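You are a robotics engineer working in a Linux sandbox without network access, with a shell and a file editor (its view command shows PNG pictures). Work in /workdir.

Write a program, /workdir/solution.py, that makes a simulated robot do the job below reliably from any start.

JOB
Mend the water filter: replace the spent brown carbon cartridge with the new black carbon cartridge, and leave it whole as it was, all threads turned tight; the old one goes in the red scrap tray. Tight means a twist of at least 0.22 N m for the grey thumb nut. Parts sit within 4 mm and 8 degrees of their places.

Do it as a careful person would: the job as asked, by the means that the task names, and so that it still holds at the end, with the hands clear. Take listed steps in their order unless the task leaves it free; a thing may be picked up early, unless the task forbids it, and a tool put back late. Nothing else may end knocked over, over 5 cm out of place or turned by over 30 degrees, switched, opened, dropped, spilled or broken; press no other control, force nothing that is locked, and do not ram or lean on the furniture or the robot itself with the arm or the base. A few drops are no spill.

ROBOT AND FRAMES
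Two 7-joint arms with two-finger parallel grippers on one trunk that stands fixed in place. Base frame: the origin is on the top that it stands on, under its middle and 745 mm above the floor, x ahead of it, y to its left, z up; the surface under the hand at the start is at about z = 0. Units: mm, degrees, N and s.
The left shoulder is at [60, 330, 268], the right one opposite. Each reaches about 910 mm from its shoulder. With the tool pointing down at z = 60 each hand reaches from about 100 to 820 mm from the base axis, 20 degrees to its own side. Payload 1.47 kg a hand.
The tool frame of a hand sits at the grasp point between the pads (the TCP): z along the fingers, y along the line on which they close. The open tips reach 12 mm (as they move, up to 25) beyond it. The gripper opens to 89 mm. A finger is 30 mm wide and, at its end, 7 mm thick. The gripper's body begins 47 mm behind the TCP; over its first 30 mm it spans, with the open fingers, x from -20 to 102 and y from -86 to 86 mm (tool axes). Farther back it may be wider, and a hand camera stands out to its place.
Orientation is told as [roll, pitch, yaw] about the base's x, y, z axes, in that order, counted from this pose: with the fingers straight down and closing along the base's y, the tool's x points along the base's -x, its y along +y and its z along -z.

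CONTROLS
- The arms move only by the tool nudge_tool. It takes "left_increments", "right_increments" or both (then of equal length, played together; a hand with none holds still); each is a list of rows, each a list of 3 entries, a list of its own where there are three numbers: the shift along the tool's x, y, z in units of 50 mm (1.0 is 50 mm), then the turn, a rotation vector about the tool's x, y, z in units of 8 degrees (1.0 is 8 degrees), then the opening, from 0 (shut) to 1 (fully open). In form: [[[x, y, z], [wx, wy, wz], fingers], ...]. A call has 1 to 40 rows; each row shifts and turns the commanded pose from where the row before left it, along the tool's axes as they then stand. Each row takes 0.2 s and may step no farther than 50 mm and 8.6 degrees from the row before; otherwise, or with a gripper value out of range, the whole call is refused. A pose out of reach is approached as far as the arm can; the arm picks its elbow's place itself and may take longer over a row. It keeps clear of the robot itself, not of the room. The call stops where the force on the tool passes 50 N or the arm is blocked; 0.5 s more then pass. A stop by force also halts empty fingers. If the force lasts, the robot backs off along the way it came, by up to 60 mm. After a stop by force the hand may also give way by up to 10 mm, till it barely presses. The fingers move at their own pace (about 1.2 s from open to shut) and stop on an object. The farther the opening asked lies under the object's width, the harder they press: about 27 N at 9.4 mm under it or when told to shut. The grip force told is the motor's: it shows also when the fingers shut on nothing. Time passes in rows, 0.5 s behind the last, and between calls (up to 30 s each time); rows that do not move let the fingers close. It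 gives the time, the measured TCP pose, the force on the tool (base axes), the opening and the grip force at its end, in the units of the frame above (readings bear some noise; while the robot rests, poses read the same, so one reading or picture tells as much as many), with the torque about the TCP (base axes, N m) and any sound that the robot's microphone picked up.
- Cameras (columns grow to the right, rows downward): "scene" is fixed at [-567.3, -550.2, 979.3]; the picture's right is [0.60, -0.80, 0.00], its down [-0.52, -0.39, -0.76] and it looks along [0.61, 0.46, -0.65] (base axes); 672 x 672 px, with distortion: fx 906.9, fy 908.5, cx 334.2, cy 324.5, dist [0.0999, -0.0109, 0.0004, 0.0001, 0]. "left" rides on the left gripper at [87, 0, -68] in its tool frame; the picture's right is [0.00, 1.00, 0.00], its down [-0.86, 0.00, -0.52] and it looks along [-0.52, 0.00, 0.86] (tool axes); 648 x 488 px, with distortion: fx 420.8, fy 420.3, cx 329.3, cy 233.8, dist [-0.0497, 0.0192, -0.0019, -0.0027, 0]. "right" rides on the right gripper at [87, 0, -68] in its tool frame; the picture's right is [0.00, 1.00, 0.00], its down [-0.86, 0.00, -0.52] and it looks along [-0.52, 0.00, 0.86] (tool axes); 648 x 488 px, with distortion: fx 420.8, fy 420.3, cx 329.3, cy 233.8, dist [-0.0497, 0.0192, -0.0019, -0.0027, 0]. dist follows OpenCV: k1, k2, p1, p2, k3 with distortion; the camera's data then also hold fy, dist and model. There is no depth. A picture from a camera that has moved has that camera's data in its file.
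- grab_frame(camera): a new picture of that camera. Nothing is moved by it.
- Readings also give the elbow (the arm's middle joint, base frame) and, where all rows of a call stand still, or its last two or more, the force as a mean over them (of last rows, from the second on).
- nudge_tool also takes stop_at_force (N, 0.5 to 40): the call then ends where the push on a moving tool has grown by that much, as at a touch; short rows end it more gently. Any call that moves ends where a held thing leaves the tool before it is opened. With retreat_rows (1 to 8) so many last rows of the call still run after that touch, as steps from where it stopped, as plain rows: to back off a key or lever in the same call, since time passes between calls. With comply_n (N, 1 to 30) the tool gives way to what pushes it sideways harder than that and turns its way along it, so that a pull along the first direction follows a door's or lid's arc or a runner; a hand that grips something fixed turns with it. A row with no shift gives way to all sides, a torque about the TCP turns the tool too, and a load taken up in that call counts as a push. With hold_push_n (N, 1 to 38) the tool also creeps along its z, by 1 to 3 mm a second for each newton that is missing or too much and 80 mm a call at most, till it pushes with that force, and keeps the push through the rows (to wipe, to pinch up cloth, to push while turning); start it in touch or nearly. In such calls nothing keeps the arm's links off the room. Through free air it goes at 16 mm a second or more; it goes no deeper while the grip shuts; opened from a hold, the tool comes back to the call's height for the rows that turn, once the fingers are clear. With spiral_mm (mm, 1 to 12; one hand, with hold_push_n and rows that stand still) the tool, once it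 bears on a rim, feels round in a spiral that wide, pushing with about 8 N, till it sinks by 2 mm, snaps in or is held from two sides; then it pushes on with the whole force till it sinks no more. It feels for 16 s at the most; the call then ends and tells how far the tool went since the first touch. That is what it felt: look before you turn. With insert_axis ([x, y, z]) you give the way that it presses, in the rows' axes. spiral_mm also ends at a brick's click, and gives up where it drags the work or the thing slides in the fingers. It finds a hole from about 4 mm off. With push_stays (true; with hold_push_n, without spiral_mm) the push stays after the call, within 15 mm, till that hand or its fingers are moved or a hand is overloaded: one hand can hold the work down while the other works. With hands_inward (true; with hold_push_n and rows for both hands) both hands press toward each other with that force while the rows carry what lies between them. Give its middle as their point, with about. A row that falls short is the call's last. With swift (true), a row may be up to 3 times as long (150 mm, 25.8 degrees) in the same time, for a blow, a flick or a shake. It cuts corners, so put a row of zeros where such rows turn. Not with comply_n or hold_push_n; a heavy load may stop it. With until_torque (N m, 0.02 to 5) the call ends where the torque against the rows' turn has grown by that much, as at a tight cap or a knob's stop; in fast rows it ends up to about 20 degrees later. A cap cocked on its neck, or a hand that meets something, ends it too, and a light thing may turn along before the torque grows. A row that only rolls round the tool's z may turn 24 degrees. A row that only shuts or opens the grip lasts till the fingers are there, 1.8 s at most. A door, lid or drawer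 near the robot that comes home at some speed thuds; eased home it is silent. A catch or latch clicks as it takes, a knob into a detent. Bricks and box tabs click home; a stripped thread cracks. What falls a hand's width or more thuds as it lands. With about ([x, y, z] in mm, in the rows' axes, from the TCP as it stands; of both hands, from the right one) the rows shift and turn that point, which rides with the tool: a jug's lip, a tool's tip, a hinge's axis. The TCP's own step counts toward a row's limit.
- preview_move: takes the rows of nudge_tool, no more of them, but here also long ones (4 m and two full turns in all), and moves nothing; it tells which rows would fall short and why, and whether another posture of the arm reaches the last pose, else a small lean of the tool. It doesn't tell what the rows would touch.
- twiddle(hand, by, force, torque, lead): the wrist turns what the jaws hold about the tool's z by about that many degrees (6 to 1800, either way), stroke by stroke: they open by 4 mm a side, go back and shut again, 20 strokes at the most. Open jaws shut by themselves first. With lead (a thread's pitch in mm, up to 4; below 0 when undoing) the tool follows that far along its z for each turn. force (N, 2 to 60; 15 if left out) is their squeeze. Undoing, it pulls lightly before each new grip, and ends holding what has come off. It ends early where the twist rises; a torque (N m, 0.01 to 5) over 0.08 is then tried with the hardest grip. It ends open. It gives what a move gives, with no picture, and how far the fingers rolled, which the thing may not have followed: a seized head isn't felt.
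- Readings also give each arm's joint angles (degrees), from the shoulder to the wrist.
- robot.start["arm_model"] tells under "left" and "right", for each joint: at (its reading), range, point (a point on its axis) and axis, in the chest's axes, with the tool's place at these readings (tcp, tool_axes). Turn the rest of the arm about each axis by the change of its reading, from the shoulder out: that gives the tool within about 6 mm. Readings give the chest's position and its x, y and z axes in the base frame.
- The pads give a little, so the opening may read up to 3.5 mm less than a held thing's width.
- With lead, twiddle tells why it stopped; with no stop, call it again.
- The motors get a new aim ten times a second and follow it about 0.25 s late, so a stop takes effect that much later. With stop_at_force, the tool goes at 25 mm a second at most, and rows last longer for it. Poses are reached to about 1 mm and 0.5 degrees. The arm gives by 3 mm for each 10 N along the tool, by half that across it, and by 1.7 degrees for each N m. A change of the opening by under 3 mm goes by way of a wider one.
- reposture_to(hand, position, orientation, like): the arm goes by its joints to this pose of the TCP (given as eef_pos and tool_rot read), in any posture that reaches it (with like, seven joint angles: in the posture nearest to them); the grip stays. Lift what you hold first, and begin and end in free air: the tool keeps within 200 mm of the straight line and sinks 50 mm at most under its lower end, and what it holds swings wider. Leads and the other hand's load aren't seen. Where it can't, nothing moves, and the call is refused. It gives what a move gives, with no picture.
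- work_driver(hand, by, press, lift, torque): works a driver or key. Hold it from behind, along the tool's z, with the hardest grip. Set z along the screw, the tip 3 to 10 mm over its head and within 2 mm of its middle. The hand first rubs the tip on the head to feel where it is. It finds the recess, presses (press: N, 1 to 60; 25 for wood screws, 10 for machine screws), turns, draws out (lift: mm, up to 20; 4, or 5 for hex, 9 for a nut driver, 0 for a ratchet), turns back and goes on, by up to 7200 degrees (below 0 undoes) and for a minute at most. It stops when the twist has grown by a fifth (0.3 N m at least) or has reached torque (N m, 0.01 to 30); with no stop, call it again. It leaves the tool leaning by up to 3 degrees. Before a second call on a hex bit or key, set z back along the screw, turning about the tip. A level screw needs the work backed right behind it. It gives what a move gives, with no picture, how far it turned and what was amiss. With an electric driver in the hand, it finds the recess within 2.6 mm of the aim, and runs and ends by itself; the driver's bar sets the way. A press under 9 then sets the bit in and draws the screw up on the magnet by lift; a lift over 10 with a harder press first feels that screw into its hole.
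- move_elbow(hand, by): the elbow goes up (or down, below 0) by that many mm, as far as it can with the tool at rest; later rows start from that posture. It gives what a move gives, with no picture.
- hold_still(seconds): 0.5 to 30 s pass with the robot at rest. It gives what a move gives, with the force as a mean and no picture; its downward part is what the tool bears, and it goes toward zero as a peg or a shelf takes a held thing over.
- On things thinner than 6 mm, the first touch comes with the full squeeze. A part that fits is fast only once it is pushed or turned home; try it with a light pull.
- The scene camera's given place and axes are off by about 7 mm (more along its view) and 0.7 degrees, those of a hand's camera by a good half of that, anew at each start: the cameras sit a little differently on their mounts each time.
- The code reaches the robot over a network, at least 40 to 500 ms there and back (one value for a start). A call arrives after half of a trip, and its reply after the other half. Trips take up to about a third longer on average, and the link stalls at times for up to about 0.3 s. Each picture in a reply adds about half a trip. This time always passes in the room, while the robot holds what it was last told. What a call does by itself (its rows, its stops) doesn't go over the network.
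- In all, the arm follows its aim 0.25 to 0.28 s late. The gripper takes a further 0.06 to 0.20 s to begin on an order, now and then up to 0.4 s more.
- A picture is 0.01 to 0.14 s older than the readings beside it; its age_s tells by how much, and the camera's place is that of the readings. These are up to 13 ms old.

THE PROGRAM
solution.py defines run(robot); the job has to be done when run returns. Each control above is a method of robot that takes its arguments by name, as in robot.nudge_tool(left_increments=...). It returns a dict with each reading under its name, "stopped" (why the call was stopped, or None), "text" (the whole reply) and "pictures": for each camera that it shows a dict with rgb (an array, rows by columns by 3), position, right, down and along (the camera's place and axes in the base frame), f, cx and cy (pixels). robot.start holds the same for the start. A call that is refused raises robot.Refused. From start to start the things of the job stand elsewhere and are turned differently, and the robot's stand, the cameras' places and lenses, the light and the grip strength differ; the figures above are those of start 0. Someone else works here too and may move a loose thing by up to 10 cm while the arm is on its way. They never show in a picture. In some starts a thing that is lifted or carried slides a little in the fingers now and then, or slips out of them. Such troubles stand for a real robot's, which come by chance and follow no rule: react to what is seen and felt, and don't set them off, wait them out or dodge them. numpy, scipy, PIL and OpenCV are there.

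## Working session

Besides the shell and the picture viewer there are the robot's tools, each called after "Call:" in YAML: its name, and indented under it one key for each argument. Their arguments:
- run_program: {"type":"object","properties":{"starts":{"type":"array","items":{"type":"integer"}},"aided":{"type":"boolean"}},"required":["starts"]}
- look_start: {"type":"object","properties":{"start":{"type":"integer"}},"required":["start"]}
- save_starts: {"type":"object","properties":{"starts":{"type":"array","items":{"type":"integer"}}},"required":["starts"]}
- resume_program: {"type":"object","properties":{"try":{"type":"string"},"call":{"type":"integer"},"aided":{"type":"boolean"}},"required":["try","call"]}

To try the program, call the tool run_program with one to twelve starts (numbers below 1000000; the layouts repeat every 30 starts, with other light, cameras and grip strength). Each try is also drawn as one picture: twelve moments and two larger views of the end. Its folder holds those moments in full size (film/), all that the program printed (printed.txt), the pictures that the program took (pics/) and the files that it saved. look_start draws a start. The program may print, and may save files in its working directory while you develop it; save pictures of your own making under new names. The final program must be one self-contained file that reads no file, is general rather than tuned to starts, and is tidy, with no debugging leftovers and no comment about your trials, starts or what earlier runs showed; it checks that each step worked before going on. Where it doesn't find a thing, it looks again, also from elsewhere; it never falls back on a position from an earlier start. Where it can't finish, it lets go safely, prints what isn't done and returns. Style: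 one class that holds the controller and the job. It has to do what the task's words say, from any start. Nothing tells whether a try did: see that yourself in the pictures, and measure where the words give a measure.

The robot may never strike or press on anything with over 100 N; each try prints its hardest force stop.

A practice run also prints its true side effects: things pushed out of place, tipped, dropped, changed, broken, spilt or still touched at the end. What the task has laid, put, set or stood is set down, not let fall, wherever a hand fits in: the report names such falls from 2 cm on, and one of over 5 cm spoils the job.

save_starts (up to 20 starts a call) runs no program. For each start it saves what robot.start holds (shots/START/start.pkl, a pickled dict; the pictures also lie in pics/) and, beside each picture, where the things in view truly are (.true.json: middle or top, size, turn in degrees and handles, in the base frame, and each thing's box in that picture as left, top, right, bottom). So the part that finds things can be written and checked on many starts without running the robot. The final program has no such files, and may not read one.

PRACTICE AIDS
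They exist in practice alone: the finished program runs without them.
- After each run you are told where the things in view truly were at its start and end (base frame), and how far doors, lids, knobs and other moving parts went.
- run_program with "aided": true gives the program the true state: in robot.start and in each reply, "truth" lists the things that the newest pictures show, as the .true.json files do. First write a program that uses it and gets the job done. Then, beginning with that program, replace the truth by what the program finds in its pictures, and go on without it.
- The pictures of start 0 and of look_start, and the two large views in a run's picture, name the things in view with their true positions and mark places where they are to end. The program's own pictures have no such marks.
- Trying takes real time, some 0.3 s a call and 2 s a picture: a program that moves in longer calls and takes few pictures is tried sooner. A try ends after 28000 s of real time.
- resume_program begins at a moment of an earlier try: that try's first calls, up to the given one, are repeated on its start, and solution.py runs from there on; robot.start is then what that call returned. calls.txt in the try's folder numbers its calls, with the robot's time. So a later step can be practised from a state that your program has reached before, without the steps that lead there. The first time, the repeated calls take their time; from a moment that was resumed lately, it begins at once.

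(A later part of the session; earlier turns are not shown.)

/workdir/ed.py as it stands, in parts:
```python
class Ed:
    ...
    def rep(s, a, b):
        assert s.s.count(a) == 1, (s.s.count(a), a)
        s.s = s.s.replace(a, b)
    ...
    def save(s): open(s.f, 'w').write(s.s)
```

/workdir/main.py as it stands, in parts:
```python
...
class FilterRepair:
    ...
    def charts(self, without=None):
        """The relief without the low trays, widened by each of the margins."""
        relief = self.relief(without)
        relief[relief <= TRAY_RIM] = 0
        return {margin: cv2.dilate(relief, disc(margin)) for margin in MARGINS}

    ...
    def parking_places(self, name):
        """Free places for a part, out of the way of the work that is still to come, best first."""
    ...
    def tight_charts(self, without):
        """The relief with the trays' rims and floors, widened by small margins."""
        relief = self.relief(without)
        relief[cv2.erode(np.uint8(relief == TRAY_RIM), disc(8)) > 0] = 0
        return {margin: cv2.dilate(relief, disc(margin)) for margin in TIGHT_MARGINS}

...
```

```bash
cd /workdir && sed -n 800,1180p main.py
```

```text
    def search(self, finder, place, height, label=None):
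        """Look for a thing: first where it should be, then from farther off, then over the whole table.
        A thing with a label has to be found; for another one the result may be None."""
        approaches = [lambda: self.look_over(place, height), lambda: self.look_over(place, height + 90, aside=85)]
        approaches += [lambda pose=pose: self.travel(pose) for pose in SURVEY]
        for approach in approaches:
            if not self.held:
                self.opening = FULL_OPENING
            found = finder(self.photo()) if approach() else None
            if found is not None:
                return found
        if label:
            raise RuntimeError(f"the {label} is not to be found")
        return None

    def sight_filter(self):
        self.axis = self.search(self.find_filter, self.axis, 250.0, "filter")

    def sight_part(self, name):
        guess = self.lying.pop(name)
        place = self.search(lambda view: self.find_part(view, name, guess, 300), guess, PARTS[name].height + 150.0)
        if place is None:
            self.sight_fallen(name, guess)
        else:
            self.lying[name] = place

    def survey(self):
        views = [self.photo() for pose in SURVEY if self.move(pose, **BRISK)]
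        middle = np.array([180.0, -60.0, 0.0])
        lid = self.sections("housing", PARTS["housing"].seat)[:1]
        sightings = (self.locate(view, lid, middle, 300, sure=0.5) for view in views[::-1])
        self.axis = next((axis for axis in sightings if axis is not None), None)
        if self.axis is None:
            self.axis = self.search(lambda view: self.locate(view, lid, middle, 300, sure=0.5), middle, 330.0, "filter")
        self.chart_ground(views)
        close_views = self.calibrate()
        self.spout = self.find_spout(views + close_views)
        self.chart_ground(views)
        trays = [tray for tray in map(self.find_tray, views) if tray is not None]
        self.tray = trays[-1] if trays else self.search(self.find_tray, middle, 330.0, "red tray")
        sightings = (self.find_part(view, "new", middle, 330) for view in views)
        self.lying["new"] = next((place for place in sightings if place is not None), middle)
        if self.lying["new"] is middle:
            self.sight_part("new")
        self.chart_ground(views)

    def calibrate(self):
        """Find the filter's axis and how the camera sits on the hand, from views all around the filter."""
        for _ in range(3):
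            low, high = self.sweep(250.0)
            poses = [np.r_[self.axis[:2], z, low + share * (high - low), lean] for share, z, lean in
                     ((0.9, 320, -8), (0.95, 245, 0), (0.65, 245, 0), (0.5, 225, 22), (0.35, 245, 0), (0.05, 245, 0))]
            views = [self.photo() for pose in poses if self.travel(pose)]
            if len(views) >= 3:
                x, support = self.fit([(view, self.filter_sections()) for view in views],
                                      lambda x: (self.axis + np.r_[x[6:], 0], LEVEL, x[:6]),
                                      np.array([4, 4, 5, 0.5, 0.5, 0.5, 10, 10]), (14, 9, 5, 2.5, 1.2, 0.8, 0.8))
                if support.reshape(len(views), -1)[:, 1].min() > 0.45:
                    self.mount, self.axis = x[:6], self.axis + np.r_[x[6:], 0]
                    return views
            self.sight_filter()
        raise RuntimeError("the views of the filter do not agree")

    def sweep(self, height):
        """The widest range of headings through which the upright hand can turn over the filter."""
        chart = cv2.dilate(self.relief("blue"), disc(14))
        shape = self.hand_shape(60)
        headings = bearing(self.axis[:2] - SHOULDER) + np.arange(-135.0, 136.0, 5.0)
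        runs = [[]]
        for heading in headings:
            points = self.body(np.r_[self.axis[:2], height, heading, 0], shape)
            if np.all(points[:, 2] > lookup(chart, points) + 5):
                runs[-1].append(heading)
            else:
                runs.append([])
        run = max(runs, key=len)
        if len(run) < 8:
            raise RuntimeError("there is no room to turn the hand over the filter")
        return run[0], run[-1]

    def measure_hold(self, view):
        """See whether the held part has sunk or tipped between the fingers."""
        point, axes = self.measured()
        sections = self.sections(self.held.name)
        foot, grip_axes = self.held.foot, self.held.axes
        pads = np.array([0.0, 0.0, 18.0])

        def slid(x):
            pitch = turned([0, x[1], 0])
            return pads + pitch @ (foot - pads) - x[0] * grip_axes[:, 2], pitch @ grip_axes

        def model(x):
            new_foot, new_axes = slid(x)
            return point + axes @ new_foot, axes @ new_axes, self.mount

        pitches = np.arange(-20.0, 21.0) if PARTS[self.held.name].radius > 20 else np.zeros(1)
        trials = np.stack(np.meshgrid(np.arange(-12.0, 12.5, 0.5), pitches), -1).reshape(-1, 2)
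        sharp = self.sharpness(view, sections, [model(x)[:2] for x in trials])
        merit = sharp - 0.006 * np.abs(trials[:, 0]) - 0.003 * np.abs(trials[:, 1])
        self.debug = trials[np.argmax(merit)], merit.max(), merit[len(merit) // 2]
        if merit.max() > max(0.6, merit[len(merit) // 2] + 0.04):
            self.held.foot, self.held.axes = slid(trials[np.argmax(merit)])

    # ---------------------------------------------------------------- handling

    def carrying_lean(self):
        """The lean at which the held part is upright."""
        upright = self.held.axes[:, 2]
        return np.degrees(np.arctan2(-upright[0], -upright[2]))

    def carrying_pose(self, place):
        """The pose in which the held part stands upright with its underside at a place."""
        pose = np.r_[place, self.pose[3], self.carrying_lean()]
        pose[:3] -= hand_axes(pose) @ self.held.foot
        return pose

    def foot(self):
        point, axes = self.measured()
        return point + axes @ self.held.foot

    def feel_down(self, depth, force=4.0):
        """Lower the hand until it touches something; tells whether it did."""
        return not self.move(self.pose - depth * RISE, pace=5.0, stop_at_force=force)

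    def rise(self, height):
        """Lift the hand; where the folded arm cannot go straight up, it goes a little outward too."""
        goal = self.pose + height * RISE
        outward = np.r_[toward(bearing(goal[:2] - SHOULDER)), 0, 0]
        return self.move(goal, pace=10.0) or not self.reading["stopped"] and self.move(goal + 12 * outward, pace=20.0)

    def feel_for_bore(self, push, width):
        """Press the held part down and let it circle until the rod's tip enters it."""
        down = (hand_axes(self.pose).T @ -UP).tolist()
        self.play(self.still(5), hold_push_n=push, spiral_mm=width, insert_axis=down)
        self.pose = np.r_[self.measured()[0], self.pose[3:]]
        self.check_hold()

    def reach_for(self, name, lean):
        """Put the open fingers around an upright part; returns its place, or None if that cannot be done."""
        spec = PARTS[name]
        on_filter, sighted = name in self.stack, False
        for _ in range(5):
            if on_filter:
                self.sight_filter()
            guess = self.axis + self.seats[name] * UP if on_filter else self.lying[name]
            self.opening = max(spec.width + 18, 70.0)
            height = 45.0 if lean else 60.0
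            extra = max(0.0, ROD_TOP + 20 - guess[2] - height) if on_filter else 0.0
            ways = [] if name in self.fallen else self.grasps(name, guess, lean, self.charts(name))
            if self.hover(ways, height + extra) is None:
                return None
            if extra:
                self.move(self.pose - extra * RISE)
            place = self.find_part(self.photo(), name, guess, 20)
            if place is None and sighted:
                place = guess
            if place is None:
                if not on_filter:
                    self.sight_part(name)
                    sighted = np.linalg.norm(self.lying[name] - guess) < 5
                continue
            sighted = False
            if not on_filter:
                self.lying[name] = place
            if np.linalg.norm(place - guess) > 8:
                continue
            self.opening = spec.width + 18
            grasp = self.grasp_pose(name, place, *self.pose[3:])
            self.move(grasp + (spec.height - spec.tips + 10) * RISE, pace=15.0)
            if self.settle(grasp):
                return place
        return None

    def settle(self, grasp):
        """Lower the open fingers to a grasp; where they meet something, lift them again and tell so."""
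        self.trim()
        if not self.feel_down(self.pose[2] - grasp[2]) or self.pose[2] < grasp[2] + 2:
            self.trim()
            return True
        self.rise(50.0)
        return False

    def squeeze(self, width):
        self.fingers(width - 13)
        return -4.5 < self.width() - width < 2

    @staticmethod
    def holding(name, origin, frame, width, point, axes):
        """How a part sits in a hand at a point with axes, once the fingers have drawn it to their middle."""
        half = PARTS[name].height / 2 * frame[:, 2]
        foot = axes.T @ (origin + half - point) * (1, 0, 1) - axes.T @ half
        return SimpleNamespace(name=name, width=width, foot=foot, axes=axes.T @ frame)

    def take_hold(self, name, origin, frame, width):
        self.held = self.holding(name, origin, frame, width, *self.measured())
        self.lying.pop(name, None)
        self.fallen.pop(name, None)
        self.seats[name] = PARTS[name].seat
        if name in self.stack:
            self.stack.remove(name)

    def pick(self, name, lean):
        """Take an upright part off the filter or the table; tells whether that was done."""
        spec = PARTS[name]
        on_filter = name in self.stack
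        for _ in range(3):
            place = self.reach_for(name, lean)
            if place is None:
                return False
            if self.squeeze(spec.width):
                break
            self.fingers(spec.width + 18)
            self.rise(45.0)
        else:
            return False
        if name == "nut" and on_filter and self.seats[name] == spec.seat:
            place = self.unscrew()
        self.take_hold(name, place, turned([0, 0, self.pose[3]]), spec.width)
        if not (self.move(self.pose + (ROD_TOP + 14 - place[2]) * RISE, pace=10.0) if on_filter else self.rise(36.0)):
            raise RuntimeError(f"the {spec.label} does not come free")
        return True

    def let_go(self):
        self.held = None
        self.fingers(self.width() + 18)
        self.rise(30.0)

    def set_down(self, place, colour):
        """Stand the held part on a place that has to show a colour; tells whether that was done."""
        name = self.held.name
        if self.hover(self.grasps(name, place, self.carrying_lean(), self.charts()), 40.0) is None:
            return False
        view = self.photo()
        self.measure_hold(view)
        if self.around(view, colour, name, place) < 0.7:
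            return False
        self.move(self.carrying_pose(place + 15 * UP), pace=12.0)
        if self.feel_down(25.0) and abs(self.foot()[2] - place[2]) < 6:
            self.lying[name] = np.r_[self.foot()[:2], place[2]]
            self.let_go()
            return True
        self.rise(40.0)
        return False

    def park(self):
        label = PARTS[self.held.name].label
        if not any(self.set_down(place, "wood") for place in self.parking_places(self.held.name)):
            raise RuntimeError(f"there is no free place for the {label}")
        return True

    def scrap(self):
        """Stand the held cartridge in the red tray and see that it is there."""
        spots = [self.tray] + [self.tray + 20 * toward(angle) for angle in np.arange(0.0, 360.0, 60.0)]
        charts = self.charts()
        merits = [(self.grasps("old", spot, self.carrying_lean(), charts) or [(-99,)])[0][0] for spot in spots]
        merits[0] += 12
        placed = any(self.set_down(spots[k], "red") for k in np.argsort(merits)[:-3:-1])
        if not placed:
            self.park()
        self.tray = self.search(self.find_tray, self.tray, 210.0, "red tray")
        if placed:
            self.sight_part("old")
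        return self.lying["old"][2] > 0 and np.linalg.norm(self.lying["old"] - self.tray) < 45

    def aim_at_rod(self):
        """Bring the held part just over the rod's tip, in line with it; tells whether that was done."""
        name = self.held.name
        for _ in range(3):
            seat = self.axis + PARTS[name].seat * UP
            ways = self.grasps(name, seat, self.carrying_lean(), self.charts("blue"))
            if self.hover(ways, ROD_TOP + 20 - seat[2]) is None:
                return False
            view = self.photo()
            self.measure_hold(view)
            if self.filter_in_place(view):
                self.move(self.carrying_pose(self.axis + (ROD_TOP + 6) * UP), pace=10.0)
                self.trim()
                return True
            self.sight_filter()
        return False

    def filter_in_place(self, view):
        sections = [self.bare_rod()] if PARTS[self.held.name].lean else [BASE]
        x, support = self.fit([(view, sections)], lambda x: (self.axis + np.r_[x, 0], LEVEL, self.mount),
                              np.array([1.0, 1.0]), (2.0, 1.2, 0.8))
        return support.mean() > 0.25 and np.linalg.norm(x) < 2.5

    def slide_down(self, goal):
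        """Lower the held part, which is in line with the rod, until it rests at a height; tells whether it does."""
        entry = ROD_TOP - PARTS[self.held.name].mouth
        if entry < ROD_TOP and not self.feel_down(self.foot()[2] - entry - 6):
            self.trim()
        for force in (3.5, 4.5, 4.5, 5.0, 6.0, 8.0):
            touched = self.feel_down(self.foot()[2] - goal + 6, force)
            height = self.foot()[2]
            if height < goal + 4:
                return touched
            if abs(height - entry) < 5 and force > 4:
                self.feel_for_bore(6.0, 5.0)
                if self.foot()[2] > entry - 2:
                    break
            else:
                self.move(self.pose + np.r_[self.force()[:2] / 7.0, 1.0, 0, 0])
        return False

    def press_on_cap(self):
        seat = PARTS["cap"].seat
        self.feel_down(self.foot()[2] - seat + 4, 3.0)
        self.feel_for_bore(14.0, 4.0)
        return "snap" in self.reading["text"] or abs(self.foot()[2] - seat) < 2.5

    def install(self):
        """Put the held part in its place on the filter; failing that, set it down to be taken anew."""
        name = self.held.name
        for _ in range(2):
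            if not self.aim_at_rod():
                break
            if self.press_on_cap() if name == "cap" else self.slide_down(LOOSE_ON_ROD.get(name, PARTS[name].seat)):
                self.stack.append(name)
                if name == "nut":
                    self.screw_tight()
                self.let_go()
                return True
            self.move(self.pose + (ROD_TOP + 20 - self.foot()[2]) * RISE, pace=10.0)
        self.park()
        return False

    # ---------------------------------------------------------------- the thumb nut

    def stroke(self, heading, turn=24.0, **options):
        """Turn the gripped nut to a heading, following its thread; returns how far it went."""
        start = self.pose.copy()
        goal = start + (heading - start[3]) * np.array([0, 0, PITCH / 360, 1, 0])
        self.move(goal, turn=turn, **options)
        return abs(self.pose[3] - start[3])

    def regrip_nut(self, heading, lift=0.0):
        self.fingers(PARTS["nut"].width + 11)
        self.move(np.r_[self.pose[:3] + lift * UP, heading, 0.0], turn=24.0)
        if not self.squeeze(PARTS["nut"].width):
            raise RuntimeError("the fingers have lost the thumb nut")

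    def nut_holds(self):
        """Whether the thread resists a light pull."""
        self.play(self.still(3))
        before = self.force()[2]
        self.move(self.pose + 2.5 * RISE, self.pose + 2.5 * RISE, self.pose + 2.5 * RISE)
        pull = before - self.force()[2]
        self.move(self.pose - 2.5 * RISE)
        return pull > 1.8

    def stroke_range(self):
        low, high = self.sweep(self.pose[2])
        ends = []
        for end in (low, high):
            for heading in np.linspace(end, self.pose[3], 12):
                if self.preview([np.r_[self.pose[:3], heading, 0.0]])[0]:
                    break
            ends.append(heading)
        if ends[1] - ends[0] < 30:
            raise RuntimeError("the wrist cannot turn the thumb nut")
        return ends

    def unscrew(self):
        """Undo the gripped nut until it is free of the thread; returns the place of its underside."""
        low, high = self.stroke_range()
        start = self.pose[2]
        total = self.stroke(high)
        while total < THREAD_TURN or self.nut_holds():
            if total > 2 * THREAD_TURN:
                raise RuntimeError("the thumb nut does not come off")
            self.regrip_nut(low)
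            total += max(self.stroke(high), 20.0)
        return np.r_[self.pose[:2], PARTS["nut"].seat + self.pose[2] - start]

    def screw_tight(self):
        """Run the held nut down its thread until it is snug, then give it the twist that makes it tight."""
        lift = self.grasp_pose("nut", self.foot(), 0.0, 0.0)[2] - self.measured()[0][2]
        self.held = None
        low, high = self.stroke_range()
```

```bash
cd /workdir && sed -n 1180,1530p main.py
```

```text
        low, high = self.stroke_range()
        total, snug = 0.0, 0
        while total < 1.5 * THREAD_TURN and snug < 3:
            brisk = THREAD_TURN - 150 - total
            if brisk > 20:
                total += max(self.stroke(max(low, self.pose[3] - brisk), until_torque=0.15), 5.0)
            else:
                total += max(self.stroke(low, turn=6.0, until_torque=0.1), 5.0)
            if self.reading["stopped"] and total > THREAD_TURN - 400:
                snug += 1
                if self.last_twist(low, high):
                    return
                self.regrip_nut(high)
            elif self.pose[3] < low + 5:
                self.regrip_nut(high, lift)
                lift = 0.0
        raise RuntimeError("the thumb nut does not draw tight")

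    def last_twist(self, low, high):
        """Tighten the snug nut; tells whether the twist rose to what is asked."""
        if not low + 45 < self.pose[3] < high - 45:
            self.regrip_nut((low + high) / 2)
        self.reading = self.robot.twiddle(hand="right", by=32.0, torque=TIGHT, lead=PITCH)
        self.pose = self.measured_pose() * (1, 1, 1, 1, 0)
        self.opening = self.width()
        return "rose to the torque" in self.reading["text"]

    # ---------------------------------------------------------------- fallen parts

    @staticmethod
    def shown(view, name, origin, axes):
        """The outlines of a part in any attitude: its coloured body, and the circles on the face that it shows."""
        spec = PARTS[name]
        sections = [(spec.colour, rings) for rings in (spec.rings, spec.neck) if rings]
        facing = axes[:, 2] @ (view.place - origin)
        for height, distance in ((spec.height, facing - spec.height), (spec.mouth, spec.mouth - facing)):
            if distance > 25:
                sections += [("any", [(radius, height)]) for radius, _ in spec.marks]
        return sections

    def likeness(self, view, name, origin, axes, gap=1.5, shifts=np.zeros((1, 2))):
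        """How sharp and how well coloured a part's outlines are, from 0 to 2, for each shift in the picture.
        The picture's lower corners show the fingers, and do not count."""
        sharp, inside, outside = [], [], []
        for colour, rings in self.shown(view, name, origin, axes):
            points, normals = self.outline(view, rings, origin, axes, self.mount, 40)
            pixels = self.project(view, origin + points @ axes.T) + shifts[:, None]
            inner, outer = pixels - gap * normals, pixels + gap * normals
            slant = (pixels - view.centre) / view.focal
            seen = self.in_picture(view, pixels) & ((np.abs(slant[..., 0]) < 0.32) | (slant[..., 1] < 0.15))
            step = np.linalg.norm(sample(view.soft, inner) - sample(view.soft, outer), axis=-1)
            sharp.append((np.tanh(step / 0.08) * seen).mean(axis=1))
            if colour != "any":
                inside.append((sample(self.colour(view, colour), inner) * seen).mean(axis=1))
                outside.append((sample(self.colour(view, colour), outer) * seen).mean(axis=1))
        return np.mean(sharp, axis=0) + np.mean(inside, axis=0) - np.min(outside, axis=0)

    def glimpses(self, view, name, area, count):
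        """For each of the strongest patches of a part's colour in an area, its likeliest poses (middle, axes)."""
        spec = PARTS[name]
        level = np.dstack([GRID, np.full(GRID.shape[:2], (spec.middle + spec.radius) / 2)])
        cover = self.cover(view, spec.colour, level)
        patches = area * np.subtract(*(cv2.GaussianBlur(cover, (0, 0), k * spec.radius / CELL) for k in (0.45, 1.2)))
        attitudes = [tipped(tilt, direction) for tilt in range(0, 91 if spec.reversible else 181, 15)
                     for direction in np.linspace(0, 360, 1 + int(24 * np.sin(np.radians(tilt))), endpoint=False)]
        shifts = square(0.4 * spec.radius, 0.08 * spec.radius)[:, :2]
        for _ in range(count):
            if patches.max() < 0.08:
                return
            spot = level[np.unravel_index(np.argmax(patches), patches.shape)]
            patches[within(spot, 1.3 * spec.radius)] = 0
            ray, trials = (spot - view.place) / (spot - view.place)[2], []
            for axes in attitudes:
                middle = view.place + ray * (resting(spec, axes) + 1 - view.place[2])
                pixel = (middle - view.place) @ view.axes[:, 2] / view.focal[0]
                merits = self.likeness(view, name, middle - spec.middle * axes[:, 2], axes,
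                                       max(0.07 * spec.radius / pixel, 1.5), shifts / pixel)
                shift = view.axes[:, :2] @ shifts[np.argmax(merits)]
                trials.append((merits.max(), middle + shift - ray * shift[2], axes))
            yield [trial[1:] for trial in sorted(trials, key=lambda trial: -trial[0])[:5]]

    def best_fit(self, views, name, poses):
        """(likeness, origin, axes) of the part as it rests on the table, fitted to views from rough poses."""
        def model(x):
            frame = axes @ turned(np.r_[x[3:], 0])
            height = resting(spec, frame) + 1 + 4 * np.tanh(x[2] / 4)
            return np.r_[middle[:2] + x[:2], height] - spec.middle * frame[:, 2], frame, self.mount

        spec, fits = PARTS[name], [(-np.inf, None, None)]
        for middle, axes in poses:
            sights = [(view, self.shown(view, name, *model(np.zeros(5))[:2])) for view in views]
            x, _ = self.fit(sights, model, np.array([4.0, 4.0, 3.0, 10.0, 10.0]), (6.0, 4.0, 2.0, 1.2, 0.8))
            fits.append((np.mean([self.likeness(view, name, *model(x)[:2]) for view in views]), *model(x)[:2]))
        return max(fits, key=lambda fit: fit[0])

    def hole_radius(self, views, centre, axes):
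        """How wide the hole in the middle of a face looks."""
        radii = np.arange(0.125, 7.0, 0.25)
        points = centre + radii[:, None, None] * toward(np.arange(0.0, 360.0, 15.0)) @ axes.T
        view = max(views, key=lambda view: abs(axes[:, 2] @ (view.place - centre)))
        shades = sample(view.soft, self.project(view, points))
        unlike = np.linalg.norm(shades - shades[-2], axis=-1).mean(axis=1) / np.linalg.norm(shades[-2], axis=-1).mean()
        return 0.25 * ramp(unlike, 0.0, 0.3).sum()

    def inspect(self, name, place, top):
        """The pose (origin, axes) of a part near a place, from two close views; None if they don't show it.
        top: where its top is thought to point, if it lies on its side."""
        spec = PARTS[name]
        views = [self.photo() for aside in (0, 55) if self.look_over(place, spec.height + 130.0, aside)]
        rough = [pose for view in views for poses in self.glimpses(view, name, within(place, 60), 2) for pose in poses]
        likeness, origin, axes = self.best_fit(views, name, rough)
        if likeness < 1.15:
            return None
        upward = axes[2, 2]
        if spec.reversible or name in HOLE_FROM_BELOW and abs(upward) > 0.5:
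            face = origin + (upward > 0) * spec.height * axes[:, 2]
            upturned = not spec.reversible and self.hole_radius(views, face, axes) > HOLE_FROM_BELOW[name]
            reverse = upturned == (upward > 0)
        else:
            reverse = top is not None and top @ axes[:, 2] < -0.7 and not spec.neck
        if reverse:
            origin, axes = origin + spec.height * axes[:, 2], axes * (1, -1, -1)
        if abs(upward) > 0.99:
            centre = origin + spec.height / 2 * axes[:, 2]
            tray = max(self.around(view, colour, name, centre * (1, 1, 0)) for view in views for colour in ("red", "green"))
            axes = LEVEL if axes[2, 2] > 0 else LEVEL_HAND
            origin = np.r_[centre[:2], TRAY_FLOOR * (tray > 0.7) + spec.height * (axes[2, 2] < 0)]
        return origin, axes

    def sight_fallen(self, name, guess, top=None):
        """Find a part that may lie anywhere in any attitude; returns its pose (origin, axes)."""
        def finder(view):
            solid = cv2.morphologyEx(np.uint8(self.relief() > 14), cv2.MORPH_OPEN, disc(32))
            finds = []
            for poses in self.glimpses(view, name, solid == 0, 8):
                likeness, origin, axes = self.best_fit([view], name, poses)
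                place = (origin + spec.middle * axes[:, 2]) * (1, 1, 0)
                doubts = sum(np.linalg.norm(place - other) < 25 for other in inspected)
                finds.append((likeness - 0.3 * doubts - 0.0006 * np.linalg.norm(place - guess), place))
            for merit, place in sorted(finds, key=lambda find: -find[0])[:3]:
                found = self.inspect(name, place, top) if merit > 0.9 else None
                if found:
                    return found
                inspected.append(place)
            return None

        spec, inspected = PARTS[name], []
        self.lying.pop(name, None)
        self.fallen.pop(name, None)
        origin, axes = self.search(finder, guess * (1, 1, 0), 250.0, spec.label)
        points = origin + surface(spec) @ axes.T
        self.lying[name] = np.r_[points.mean(axis=0)[:2], points[:, 2].max() - spec.height]
        if axes[2, 2] < 1:
            self.fallen[name] = origin, axes
        return origin, axes

    def tight_charts(self, without):
        """The relief with the trays' rims and floors, widened by small margins."""
        relief = self.relief(without)
        relief[cv2.erode(np.uint8(relief == TRAY_RIM), disc(8)) > 0] = 0
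        return {margin: cv2.dilate(relief, disc(margin)) for margin in TIGHT_MARGINS}

    def releases(self, held, shape):
        """(cost, lean) of the ways to let a held part go on the table, by how upright it ends; best first."""
        spec = PARTS[held.name]
        ups = -np.c_[np.sin(np.radians(LEANS)), 0 * LEANS, np.cos(np.radians(LEANS))]
        clear = (shape @ ups.T).min(axis=0) > (self.load_shape(held) @ ups.T).min(axis=0) + 1.5
        upward = np.clip(ups @ held.axes[:, 2], -1, 1)
        tilts = np.degrees(np.arccos(np.abs(upward) if spec.reversible else upward))
        tipping = np.degrees(np.arctan2(2 * spec.radius, spec.height))
        costs = np.select([tilts < tipping / 2, np.abs(tilts - 90) < min((90 - tipping) / 2 + 1, 16), tilts > 172],
                          [0.3 * tilts, 30 + 0.5 * np.abs(tilts - 90), 70], np.inf) + 0.1 * np.abs(LEANS)
        return sorted((cost, lean) for cost, lean in zip(costs[clear], LEANS[clear]) if cost < np.inf)

    def odd_grasps(self, name, origin, frame, width):
        """(merit, pose) of the ways to grip a part in any attitude, across its width or by its faces; best first."""
        spec, axis, charts = PARTS[name], frame[:, 2], self.tight_charts(name)
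        shape, shut, tip = self.hand_shape(width + 12), self.hand_shape(width), np.interp(width, *FINGERTIPS)
        floor = (origin + surface(spec) @ frame.T)[:, 2].min().clip(0, None)
        waist = origin + np.arange(spec.tips if spec.neck else 0.0, spec.height + 0.5)[:, None] * axis
        outward, ways = bearing(origin[:2] - SHOULDER), []
        headings = outward + wrapped(bearing(axis) + np.arange(0.0, 360.0, 15.0) - outward)
        for heading, lean in product(headings, LEANS[3::2]):
            axes = hand_axes([0, 0, 0, heading, lean])
            askew = abs(axis @ axes[:, 1]) if width == spec.width else np.linalg.norm(np.cross(axis, axes[:, 1]))
            for side, depth in product(range(-15, 16, 5), (2, 4, 6, 9, 13, 18)) if askew < 0.14 else ():
                pose = np.r_[waist.mean(axis=0) - axes @ (side, 0, tip - depth), heading, lean]
                on_pad = (waist - pose[:3]) @ axes
                grip = min(np.sum((np.abs(on_pad[:, 0]) < 13) & (on_pad[:, 2] < tip - 3)), 14)
                near = (pose[:3] + shape @ axes.T - origin) @ frame
                strikes = np.any((np.hypot(near[:, 0], near[:, 1]) < spec.radius + 3)
                                 & (near[:, 2] > -2) & (near[:, 2] < spec.rings[-1][1] + 2))
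                if grip < 5 or strikes or pose[2] + (shut @ axes[2]).min() < floor + 1.5:
                    continue
                ease = self.ease(pose, shape, charts)
                if ease is not None:
                    merit = ease + grip + min(depth, 9) / 2 - abs(side) / 5 - abs(lean) / 10 - 40 * askew
                    held = self.holding(name, origin, frame, width, pose[:3], axes)
                    ways += [(merit - cost, pose) for cost, _ in self.releases(held, shut)[:1]]
        return sorted(ways, key=lambda way: -way[0])

    def lift_fallen(self, name, origin, frame):
        """Grip a part in any attitude and lift it, from under what may overhang it; tells whether that was done."""
        spec = PARTS[name]
        for width in [spec.width] if spec.neck else [spec.width, spec.height]:
            self.opening = width + 12
            grasp = self.hover(self.odd_grasps(name, origin, frame, width))
            if grasp is not None:
                break
        if grasp is None or not self.settle(grasp):
            return False
        if self.squeeze(width):
            self.take_hold(name, origin, frame, width)
            self.move(self.pose + 14 * RISE, stop_at_force=8.0)
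            shape, chart = self.hand_shape(width), cv2.dilate(self.relief(), disc(4))
            exits = (self.pose + np.r_[shift, 0, 0] for shift in sorted(square(64, 8), key=np.linalg.norm))
            self.move(next((pose for pose in exits if self.headroom(pose, shape, chart) < 12), self.pose),
                      stop_at_force=5.0)
            if self.move(self.pose + 30 * RISE, stop_at_force=8.0):
                return True
            self.feel_down(45.0)
        self.let_go()
        return False

    def lay_down(self):
        """Set the held part on a free place, as upright as the hold allows; returns that place and its top's way."""
        held, charts, places = self.held, self.charts(), self.parking_places(self.held.name)
        load = self.load_shape(held)
        shape = np.vstack([self.hand_shape(held.width + 18), load])
        for _, lean in self.releases(held, self.hand_shape(held.width)) + [(0, self.pose[4])]:
            poses = []
            for place in places:
                for heading in headings_at(place):
                    points = load @ hand_axes([0, 0, 0, heading, lean]).T
                    poses.append(np.r_[place[:2] - points.mean(axis=0)[:2], -points[:, 2].min(), heading, lean])
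            pose = self.hover(self.ranked(poses, shape, charts), 40.0)
            if pose is not None:
                self.feel_down(55.0)
                place, top = self.foot(), hand_axes(pose) @ held.axes[:, 2]
                self.let_go()
                return place, top
        raise RuntimeError(f"there is no free place for the {PARTS[held.name].label}")

    def drag_out(self, name, origin, frame):
        """Press the shut fingertips on a part that cannot be gripped, and draw it to a roomier place, returned."""
        spec, charts, shape = PARTS[name], self.tight_charts(name), self.hand_shape(0.0)
        points = origin + surface(spec) @ frame.T
        centre, top = points.mean(axis=0), points[points[:, 2] > points[:, 2].max() - 1].mean(axis=0)
        space = cv2.distanceTransform(np.uint8(charts[TIGHT_MARGINS[0]] == 0), cv2.DIST_L2, 5) * CELL
        pulls = []
        for pull in square(72, 12):
            room = lookup(space, centre + np.linspace(0, 1, 20)[:, None] * pull)
            if np.linalg.norm(pull) > 30 and room.min() > min(room[0], spec.radius) - 3:
                pulls.append((min(room[-1], spec.radius + 60) - 0.1 * np.linalg.norm(pull), np.r_[pull, 0, 0]))
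        pulls.sort(key=lambda pull: -pull[0])
        spots = [top + shift for shift in square(24, 8) if np.linalg.norm(shift) <= (spec.radius - 3) * (abs(frame[2, 2]) == 1)]
        poses = [np.r_[spot - hand_axes([0, 0, 0, heading, lean]) @ (15 * np.sign(lean), 0, 25), heading, lean]
                 for spot in spots for heading in headings_at(top)[::2] for lean in (-40, -20, 0, 20, 35)]
        ways = sorted(((ease - abs(pose[4]) / 5 - 0.2 * np.linalg.norm(pose[:2] - top[:2]), pose)
                       for ease, pose in self.ranked(poses, shape, charts)), key=lambda way: -way[0])[:60]
        self.opening = 0.0
        for _, pull in pulls[:24:2]:
            pose = self.hover([way for way in ways if all(self.ease(way[1] + share * pull, shape, charts) is not None
                                                          for share in (0.25, 0.5, 0.75, 1))])
            if pose is not None:
                if self.feel_down(self.pose[2] - pose[2] + 6) and self.pose[2] < pose[2] + 6:
                    self.move(self.pose + pull, pace=5.0, hold_push_n=5.0, insert_axis=(hand_axes(pose).T @ -UP).tolist())
                    self.pose = self.measured_pose()
                self.rise(40.0)
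                return centre + pull[:3]
        raise RuntimeError(f"the hand cannot get at the {spec.label}")

    def rescue(self, name):
        """Take one step toward having a part stand upright where the hand can get at it."""
        origin, frame = self.fallen.get(name) or self.sight_fallen(name, self.lying[name])
        if self.lift_fallen(name, origin, frame):
            self.sight_fallen(name, *self.lay_down())
        else:
            self.sight_fallen(name, self.drag_out(name, origin, frame), frame[:, 2])

    def recover(self, name):
        """Find a part that has left the fingers: it may have slid back onto the filter."""
        fell = self.lying.pop(name)
        self.fingers(PARTS[name].width + 18)
        if np.linalg.norm(fell - self.axis) < 15 and self.look_over(self.axis, 250.0):
            height = LOOSE_ON_ROD.get(name, PARTS[name].seat)
            if self.locate(self.photo(), self.sections(name), self.axis + height * UP, 6) is not None:
                self.stack.append(name)
                self.seats[name] = height
                return
        self.sight_fallen(name, fell)

    # ---------------------------------------------------------------- the job

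    def transfer(self, name, deliver):
        """Take a part and deliver it, as often as it takes."""
        spec = PARTS[name]
        for _ in range(10):
            try:
                self.untangle()
                if deliver == self.install and name not in self.fallen:
                    self.sight_filter()
                if self.pick(name, spec.lean if name in self.stack or deliver == self.install else 0.0):
                    if deliver():
                        return
                elif name in self.stack:
                    raise RuntimeError(f"the {spec.label} cannot be taken off the filter")
                else:
                    self.rescue(name)
            except InterruptedError as slip:
                print(slip)
                self.recover(name)
                if deliver == self.install and name in self.stack and name not in LOOSE_ON_ROD:
                    return
        raise RuntimeError(f"the {spec.label} does not get to its place")

    def steps(self):
        steps = [(f"take off the {PARTS[name].label}", name, self.park) for name in COVERS]
        steps.append(("put the brown cartridge in the red tray", "old", self.scrap))
        return steps + [(f"fit the {PARTS[name].label}", name, self.install) for name in ["new"] + COVERS[::-1]]

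    def give_up(self):
        """Set down whatever is held and take the hand away."""
        for measure in (lambda: self.held and self.foot()[2] > ROD_TOP and self.park(),
                        lambda: self.held and self.feel_down(self.foot()[2] + 10), self.let_go):
            try:
                measure()
            except (RuntimeError, InterruptedError, self.robot.Refused) as trouble:
                print(f"While letting go: {trouble}.")

    def work(self):
        steps = self.steps()
        try:
            self.make_room()
            self.survey()
            while steps:
                self.transfer(*steps[0][1:])
                steps.pop(0)
            self.sight_filter()
            print("The filter is mended.")
        except (RuntimeError, self.robot.Refused) as trouble:
            print(f"Stopped: {trouble}. Not done: {'; '.join(step[0] for step in steps) or 'the last look'}.")
            self.give_up()


def run(robot):
    FilterRepair(robot).work()
```

```bash
cd /workdir && cat dev.py drop.py build.sh rs.sh chk.sh ed.py plan.py
```

```text
# ================= development wrapper =================
import pickle, time, os, traceback
DEV = {}
class Proxy:
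    def __init__(s, robot, log):
        s.r = robot; s.log = log; s.start = robot.start; s.Refused = robot.Refused; s.n = DEV.get('call', 0); s.truth = {}; s.seen = {}; s.t0 = time.time(); s.pic = None
    def __getattr__(s, name):
        f = getattr(s.r, name)
        def call(**kw):
            s.n += 1
            short = {k: (len(v) if k.endswith('increments') else v) for k, v in kw.items() if k not in ('camera', 'like', 'orientation', 'insert_axis')}
            try: l = f(**kw)
            except s.Refused as e:
                s.log('%d %s %s REFUSED %s' % (s.n, name, short, e)); raise
            if name == 'grab_frame':
                s.pic = s.n; s.truth = {t['name']: t for t in l.get('truth') or []}
                s.log('%d photo' % s.n)
                for k, t in [i for i in s.truth.items() if 'centre' in i[1]]:
                    if k in s.seen and k.endswith(('tray', 'base', 'leaflet')) and np.linalg.norm(np.subtract(t['centre'], s.seen[k])) > 4: s.log('  MOVED', k, s.seen[k], t['centre'])
                    s.seen[k] = t['centre']
                return l
            if name == 'preview_move':
                if 'every row' not in l['text']: s.log('%d preview %s' % (s.n, l['text'][:260].replace('\n', ' ')))
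                return l
            skip = ('left_', 'right_', 'chest', 'clock', 'right joints', 'left joints', 'head', 'stops so far')
            ex = ' | '.join(t[:220] for t in l['text'].split('\n') if t and not t.startswith(skip))
            s.log('%d t=%.0f/%.0f %s %s p%s r%s F%s T%s w%s q%s e%.0f %s' % (s.n, l['clock'], time.time() - s.t0, name[:5], ' '.join('%s=%s' % (k[:7], v) for k, v in short.items()), l['right_eef_pos'], [round(v) for v in l['right_tool_rot']], l['right_ft_force'], l['right_ft_torque'][2], l['right_gripper_width'], [round(v) for v in l['right_joint angles']], l['right_elbow'][2], ex))
            return l
        return call
TRUE = dict(blue='blue mineral cartridge', old='spent brown carbon cartridge', new='new black carbon cartridge', spacer='orange spacer disc', pleated='white pleated cartridge', housing='clear filter housing', nut='grey thumb nut', cap='yellow end cap')
STATE = ('seats', 'pose', 'opening', 'mount', 'ground', 'axis', 'spout', 'tray', 'stack', 'lying', 'held', 'fallen')
class Dev(FilterRepair):
    def __init__(s, robot):
        s.file = open('log.txt', 'w'); s.events = []; s.done = 0
        super().__init__(Proxy(robot, s.log))
    def log(s, *a):
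        print(*a, file=s.file); s.file.flush()
    def true(s, name):
        t = s.robot.truth.get(TRUE[name])
        return None if t is None else np.array(t['centre']) - PARTS[name].height / 2 * UP
    def true_axis(s):
        t = s.robot.truth.get('water filter base')
        return None if t is None else np.r_[(np.array(t['centre']) - 11.5 * toward(t['yaw'] + 90))[:2], 0]
    def record(s, kind, **kw):
        s.events.append(dict(kind=kind, pic=s.robot.pic, truth=s.robot.truth, reading={k: v for k, v in s.reading.items() if k.startswith('right')}, state=pickle.loads(pickle.dumps({k: getattr(s, k) for k in STATE if k != 'ground'})), **kw))
        pickle.dump(s.events, open('events.pkl', 'wb'))
    def find_part(s, view, name, guess, radius):
        s.record('part', name=name, guess=guess, radius=radius)
        p = super().find_part(view, name, guess, radius); t = s.true(name)
        s.log('  PART', name, None if p is None else p.round(1), 'true', t, 'guess', guess.round(1), 'tilt', (s.robot.truth.get(TRUE[name]) or {}).get('tilt'), 'q', max([(round(float(a), 2), round(float(b), 2)) for _, a, b in getattr(s, 'debug', []) if np.ndim(_) == 1] if isinstance(getattr(s, 'debug', 0), list) else [], default=None))
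        if DEV.get('help') and t is not None and radius < 100 and np.linalg.norm(t - guess) < radius and (p is None or np.linalg.norm(p - t) > 2.5):
            s.log('  HELPED'); p = t
        return p
    def find_filter(s, view, radius=130):
        s.record('filter')
        p = super().find_filter(view, radius); t = s.true('blue')
        s.log('  FILTER', s.stack[-1], None if p is None else p.round(1), 'blue', t, 'base', (s.robot.truth.get('water filter base') or {}).get('centre'), (s.robot.truth.get('water filter base') or {}).get('yaw'))
        if DEV.get('help') and t is not None and (p is None or np.linalg.norm((p - t)[:2]) > 4):
            s.log('  HELPED'); p = t * (1, 1, 0)
        return p
    def measure_hold(s, view):
        s.record('hold'); n = s.held.name; a = s.foot()
        super().measure_hold(view); t = s.true(n)
        s.log('  HOLD', n, 'prior', a.round(1), 'fit', s.foot().round(1), 'true', t, 'tilt', (s.robot.truth.get(TRUE[n]) or {}).get('tilt'), 'lean', s.carrying_lean().round(1), np.round(s.debug[1:], 2))
    def recover(s, name):
        s.log('  SLIP', name, s.pose.round())
        pickle.dump(dict({k: getattr(s, k) for k in STATE}, done=s.done, call=s.robot.n, slipped=name), open('slip%d.pkl' % s.robot.n, 'wb'))
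        super().recover(name)
    def best_fit(s, views, name, poses):
        r = super().best_fit(views, name, poses)
        if r[0] > 0.95 or len(views) > 1: s.log('   best', len(views), '%.2f' % r[0], None if r[1] is None else ((r[1] + r[2][:, 2] * PARTS[name].height / 2).round(), r[2][:, 2].round(2)))
        return r
    def glimpses(s, view, name, area, count):
        if count > 2: s.record('glimpse', name=name)
        return super().glimpses(view, name, area, count)
    def photo(s):
        v = super().photo()
        if getattr(s, 'inspecting', None): s.record('close', name=s.inspecting)
        return v
    def hole_radius(s, *a):
        r = super().hole_radius(*a); s.log('   hole %.2f' % r); return r
    def inspect(s, name, place, top):
        s.inspecting = name
        try: r = super().inspect(name, place, top)
        finally: s.inspecting = None
        t = s.robot.truth.get(TRUE[name]) or {}
        s.log('  INSPECT', name, place.round(), r and ((r[0] + r[1][:, 2] * PARTS[name].height / 2).round(1), round(float(np.degrees(np.arccos(np.clip(r[1][2, 2], -1, 1))))), round(float(bearing(r[1][:, 2])))), 'true', t.get('centre'), t.get('tilt'), t.get('yaw'))
        return r
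    def rescue(s, name):
        s.log('  RESCUE', name, 'call', s.robot.n)
        pickle.dump(dict({k: getattr(s, k) for k in STATE}, done=s.done, call=s.robot.n), open('rescue%d.pkl' % s.robot.n, 'wb'))
        super().rescue(name)
    def hover(s, ways, height=None):
        p = super().hover(ways, height)
        if height is None or p is None or abs(p[4]) > 41: s.log('  HOVER', len(ways), p if p is None else p.round(), [round(w[0]) for w in ways if w[1] is p], [round(w[0]) for w in ways[:1]])
        return p
    def lift_fallen(s, *a):
        r = super().lift_fallen(*a); s.log('  LIFT', r, s.held and (s.held.width, [(round(c), l) for c, l in s.releases(s.held, s.hand_shape(s.held.width))[:3]])); return r
    def drag_out(s, *a):
        s.log('  DRAG'); return super().drag_out(*a)
    def find_tray(s, view):
        s.record('tray'); p = super().find_tray(view); s.log('  TRAY', None if p is None else p.round(1), (s.robot.truth.get('red scrap tray') or {}).get('centre')); return p
    def set_down(s, place, colour):
        ok = super().set_down(place, colour)
        if not ok: s.log('  NOSET', place.round(), colour)
        return ok
    def preview(s, poses):
        ok = super().preview(poses)
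        if not ok[0]: s.log('     to', poses[-1].round())
        return ok
    def filter_in_place(s, view):
        s.record('inplace'); ok = super().filter_in_place(view); s.log('  INPLACE', ok)
        return ok or bool(DEV.get('help'))
    def fit(s, sights, model, spread, *a):
        x, sup = super().fit(sights, model, spread, *a)
        if len(x) > 5 or spread[0] == 1: s.log('   fit', x.round(2), sup.round(2).tolist())
        return x, sup
    def survey(s):
        if 'state' in DEV:
            if 'slipped' in s.__dict__: s.recover(s.slipped)
            return
        super().survey(); s.log('  SURVEY axis', s.axis.round(1), 'spout', s.spout, 'tray', s.tray.round(), 'new', s.lying['new'].round(1))
    def make_room(s):
        if 'state' in DEV:
            st = pickle.load(open(DEV['state'], 'rb')); s.done = st.pop('done'); st.pop('call'); s.__dict__.update(st)
            if DEV.get('oldground'): g = s.ground; m = (g > 40) & (g < 270); g[m] = 20 + 2.4 * (g[m] - 40) / 3
            return
        super().make_room()
    def steps(s):
        st = super().steps()
        return st[pickle.load(open(DEV['state'], 'rb'))['done']:] if 'state' in DEV else st
    def transfer(s, name, deliver):
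        s.log('=== STEP', s.done, name, deliver.__name__, 'call', s.robot.n)
        pickle.dump(dict({k: getattr(s, k) for k in STATE}, done=s.done, call=s.robot.n), open('state%d.pkl' % s.done, 'wb'))
        super().transfer(name, deliver); s.done += 1
        if s.done == DEV.get('until'): raise RuntimeError('dev stop')
def run(robot):
    d = Dev(robot)
    try: d.work()
    except Exception:
        d.log(traceback.format_exc()); print(traceback.format_exc()[-600:])


# ---- practice only: let go of parts on the way, to see how they land
import random
class Drop(Dev):
    def __init__(s, robot):
        super().__init__(robot)
        s.rng = random.Random(int(sum(robot.start['right_joint angles']) * 10) + DEV.get('seed', 0))
        s.first = s.rng.choice(DEV.get('first', range(0, 10))); s.dropped = {}; s.armed = False
        s.names = s.rng.choice(DEV['kinds']) if 'kinds' in DEV else DEV.get('names', PARTS)
    def pick(s, *a):
        s.armed = super().pick(*a); return s.armed
    def follow(s, way):
        if s.held and s.armed and s.done >= s.first and s.dropped.get(s.done, 0) < DEV.get('times', 1) and s.held.name in s.names and s.rng.random() < DEV.get('p', 1):
            s.dropped[s.done] = s.dropped.get(s.done, 0) + 1
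            rows = s.rows(way, **BRISK); dist = np.cumsum([50 * np.linalg.norm(r[0]) for r in rows])
            k = max(1, int(np.searchsorted(dist, s.rng.uniform(20, min(dist[-1], 330))))); k = min(k, 36)
            w = (s.width() + 14) / 89
            rows = rows[:k] + [[r[0], r[1], w] for r in rows[k:k + 2]] + [[[0, 0, 0], [0, 0, 0], w]] * 2
            s.play(rows); s.pose = s.measured_pose(); s.log('  DROP', s.held.name, s.foot().round())
            s.play(s.still()); s.armed = False
            s.check_hold(); s.log('  NOT DROPPED'); return False
        s.armed = False
        return super().follow(way)
def run(robot):
    d = Drop(robot)
    try: d.work()
    except Exception:
        d.log(traceback.format_exc()); print(traceback.format_exc()[-600:])
#!/bin/bash
# usage: build.sh "help=1" [extra.py]
cd /workdir; cat main.py dev.py $2 > solution.py; echo "DEV.update($1)" >> solution.py; python3 -m py_compile solution.py
#!/bin/bash
# rescue summary
for r in "$@"; do echo "### $r"; grep -E '^  (SLIP|DROP|RESCUE|INSPECT|HOVER|LIFT|DRAG|NOSET|NOT DROPPED)|Traceback|Error|   hole|   best 2|leant|REFUSED' $r/log.txt | sed -E 's/array\(//g; s/np.float64//g; s/[][()]/ /g; s/, /,/g; s/\.( |,)/\1/g; s/ ,/,/g' | tr -s ' ' | tr '\n' '|' | sed -E 's/\| ?(SLIP|DROP|RESCUE)/\n\1/g' | cut -c1-${W:-420}; echo; done
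#!/bin/bash
for r in "$@"; do echo "#### $r  previews failed: $(grep -c ' preview ' $r/log.txt) elbows: $(grep -c ' move_ ' $r/log.txt)"; grep -nE 'leant on|SLIP|MOVED|NOSET|INPLACE False|(PART [a-z]+|FILTER [a-z]+) None|Traceback|REFUSED|repos.*right' $r/log.txt | tail -n +2 | sed -E 's/ F\[.*q\[/ q[/; s/, /,/g' | tr -s ' ' | cut -c1-150 | head -14; grep -v " move_ " $r/log.txt | grep -o "out of reach.*" | cut -c48-150 | head -4; grep -o 'fingers rolled.*' $r/log.txt | cut -c1-120; done; python3 elb.py "$@"
class Ed:
    def __init__(s, f='main.py'): s.f = f; s.s = open(f).read()
    def rep(s, a, b):
        assert s.s.count(a) == 1, (s.s.count(a), a)
        s.s = s.s.replace(a, b)
    def span(s, a, b, new):
        i = s.s.index(a); j = s.s.index(b, i); s.s = s.s[:i] + new + s.s[j:]
    def save(s): open(s.f, 'w').write(s.s)
from ev import *
import time
def scene(run, k):
    e = next(events(run)); j = FilterRepair(SimpleNamespace(start=e['reading'])); st = pickle.load(open(f'{run}/state{k}.pkl', 'rb')); j.__dict__.update(st)
    if int(run[5:8]) < 24: g = j.ground; m = (g > 40) & (g < 270); g[m] = 20 + 2.4 * (g[m] - 40) / 3
    return j
class Got(Exception): pass
def trial(j, n, c, tilt, az):
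    f = tipped(tilt, az); o = np.array(c) - PARTS[n].height / 2 * f[:, 2]; spec = PARTS[n]
    for w in [spec.width] if spec.neck else [spec.width, spec.height]:
        g = j.odd_grasps(n, o, f, w)
        if g:
            p = g[0][1]; rel = j.releases(j.holding(n, o, f, w, p[:3], hand_axes(p)), j.hand_shape(w))[0]
            return 'grip' if w == spec.width else 'face', len(g), round(g[0][0]), p.round(), round(rel[0]), rel[1]
    def hover(ways):
        if ways: raise Got(ways)
    j.hover = hover
    try: j.drag_out(n, o, f)
    except Got as e: return 'drag', len(e.args[0]), e.args[0][0][1].round()
    except RuntimeError: return ('none',)
if __name__ == '__main__':
    np.set_printoptions(suppress=True, precision=0)
    for run, k, n, c, tilt, az in [('runs/021_start50', 1, 'nut', (109, -5, 7), 180, 0), ('runs/021_start72', 6, 'new', (44, -63, 15), 0, 0),
        ('runs/023_start5', 0, 'cap', (366, -5, 11), 90, 90), ('runs/021_start72', 2, 'housing', (200, 150, 37.4), 90, 30), ('runs/021_start72', 5, 'old', (200, -150, 28), 90, 130), ('runs/021_start72', 4, 'spacer', (200, -150, 28), 90, 10), ('runs/021_start72', 0, 'cap', (150, 120, 11), 90, 10), ('runs/021_start72', 0, 'cap', (150, 120, 11), 90, 200), ('runs/021_start72', 0, 'cap', (150, 120, 8), 180, 200), ('runs/021_start72', 1, 'nut', (150, 150, 7), 180, 200), ('runs/021_start72', 1, 'nut', (150, 150, 19), 90, 60), ('runs/021_start72', 1, 'nut', (150, 150, 19), 90, 240)]:
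        j = scene(run, k)
        if n in j.stack: j.stack.remove(n)
        t0 = time.time(); print(n, c, tilt, az, *trial(j, n, c, tilt, az), '%.1fs' % (time.time() - t0))
```

```bash
cd /workdir && python3 - <<'E'
from ed import Ed
e = Ed()
e.rep("LEANS = np.arange(-75.0, 41.0, 5.0)", "LEANS = np.arange(-65.0, 41.0, 5.0)")
e.rep("LEANS[3::2]", "LEANS[1::2]")
e.rep("if len(poses) < 7 and all(np.any(np.abs(pose - other) > (45, 45, 45, 15, 15)) for other in poses):",
      "if len(poses) < 12 and all(np.any(np.abs(pose - other) > (45, 45, 45, 14, 8)) for other in poses):")
e.rep("held, charts, places = self.held, self.charts(), self.parking_places(self.held.name)",
      "held, charts, places = self.held, self.tight_charts(None), self.parking_places(self.held.name)")
e.save()
E
python3 plan.py; ./build.sh "state='/workdir/runs/021_start72/slip243.pkl', call=243, oldground=1, until=7"
```

```text
nut (109, -5, 7) 180 0 drag 2 [118.  -3.  43.  51.  35.] 0.6s
new (44, -63, 15) 0 0 drag 40 [ 60. -79.  55.  83.   0.] 0.9s
cap (366, -5, 11) 90 90 face 38 -7 [360.  -5.  32.   0. -30.] 30 0.0 0.2s
housing (200, 150, 37.4) 90 30 grip 12 13 [259. 184.  51.  30.  10.] 11 -65.0 0.1s
old (200, -150, 28) 90 130 grip 51 11 [ 208. -160.   43.  -50.   40.] 5 -50.0 0.1s
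spacer (200, -150, 28) 90 10 grip 83 13 [ 200. -150.   46.   10.    0.] 14 -65.0 0.1s
cap (150, 120, 11) 90 10 grip 151 11 [163. 122.  30.  10.  10.] 11 -65.0 0.1s
cap (150, 120, 11) 90 200 grip 138 1 [141. 117.  27. 200.   0.] 14 -65.0 0.1s
cap (150, 120, 8) 180 200 grip 696 -24 [152. 129.  30.  80.  10.] 44 -65.0 0.6s
nut (150, 150, 7) 180 200 grip 478 -27 [155. 154.  30.  35.  40.] 39 -40.0 0.5s
nut (150, 150, 19) 90 60 grip 156 16 [154. 157.  33.  60.  10.] 14 -50.0 0.1s
nut (150, 150, 19) 90 240 grip 156 16 [145. 141.  31.  60. -20.] 13 40.0 0.1s
```

Call:
resume_program:
  try: "021_start72"
  call: 243
  aided: true

```text
start 72: the program ran to its end; ended at 535 s after 76 calls; force stops 0; side effects: none; picture: runs/027_start72/film.png
truly, at the start (base frame, mm): water filter base middle [215.0, -22.0, 91.0], turned -116.0 degrees; blue mineral cartridge middle [205.0, -17.0, 47.0], turned -116.0 degrees; new black carbon cartridge middle [32.0, -159.0, 15.0], turned -152.0 degrees; orange spacer disc middle [205.0, -17.0, 98.0], turned -116.0 degrees; white pleated cartridge middle [205.0, -17.0, 119.0], turned -116.0 degrees; clear filter housing middle [205.0, -17.0, 94.0], turned -116.0 degrees; grey thumb nut middle [205.0, -17.0, 163.0], turned -116.0 degrees; yellow end cap middle [205.0, -17.0, 180.0], turned -116.0 degrees; spent brown carbon cartridge middle [205.0, -17.0, 77.0], turned -116.0 degrees; purifier scrap top [263.0, 234.0, 4.0], turned -91.0 degrees; water filter leaflet middle [474.0, 68.0, 133.0], turned -98.0 degrees; red scrap tray middle [263.0, 234.0, 6.0], turned -91.0 degrees; green tray middle [229.0, -243.0, 6.0], turned -89.0 degrees
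truly, at the end (base frame, mm): water filter base middle [215.0, -22.0, 91.0], turned -116.0 degrees; blue mineral cartridge middle [205.0, -17.0, 47.0], turned -116.0 degrees; new black carbon cartridge middle [206.0, -17.0, 77.0], turned -58.0 degrees; orange spacer disc middle [200.0, -377.0, 6.0], turned -180.0 degrees; white pleated cartridge middle [423.0, -344.0, 15.0], turned 116.0 degrees; clear filter housing middle [376.0, -232.0, 62.0], turned -164.0 degrees; grey thumb nut middle [105.0, 104.0, 7.0], turned -93.0 degrees; yellow end cap middle [201.0, 104.0, 8.0], turned -99.0 degrees; spent brown carbon cartridge middle [261.0, 235.0, 19.0], turned 77.0 degrees; purifier scrap top [263.0, 234.0, 4.0], turned -91.0 degrees; green tray middle [229.0, -243.0, 6.0], turned -89.0 degrees; water filter leaflet middle [474.0, 68.0, 133.0], turned -98.0 degrees; red scrap tray middle [263.0, 234.0, 6.0], turned -91.0 degrees
Stopped: dev stop. Not done: fit the black cartridge; fit the orange spacer; fit the white cartridge; fit the housing; fit the thumb nut; fit the end cap.
```

```bash
cd /workdir && ./rs.sh runs/027_start72; ./build.sh "times=1, kinds=[['old','new'],['spacer','pleated'],['housing'],['cap','nut']], first=[0], p=0.7, seed=1" drop.py
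```

```text
### runs/027_start72
 SLIP new 84 -104 206 38 35 | best 2 1.51 44,-63, 13 , -0 ,-0.01, 1 | INSPECT new 43 -63 0 44,-62.6, 15 ,0,0 true 44.0,-63.0,15.0 180 169.0| HOVER 0 None 
RESCUE new call 261| best 2 1.51 44,-62, 14 , -0.03,-0.02, 1 | INSPECT new 45 -63 0 44,-62.4, 15 ,0,0 true 44.0,-63.0,15.0 180 169.0| HOVER 0 None | HOVER 0 None | LIFT False None| DRAG| HOVER 36 44 -86 55 83 0 3 3 | best 2 1.57 59,-96, 15 , -0.04,-0.03, 1 | INSPECT new 59 -97 0 59.4,-95.9, 15 ,0,0 true 59.0,-96.0,15.0 180 169.0|
```

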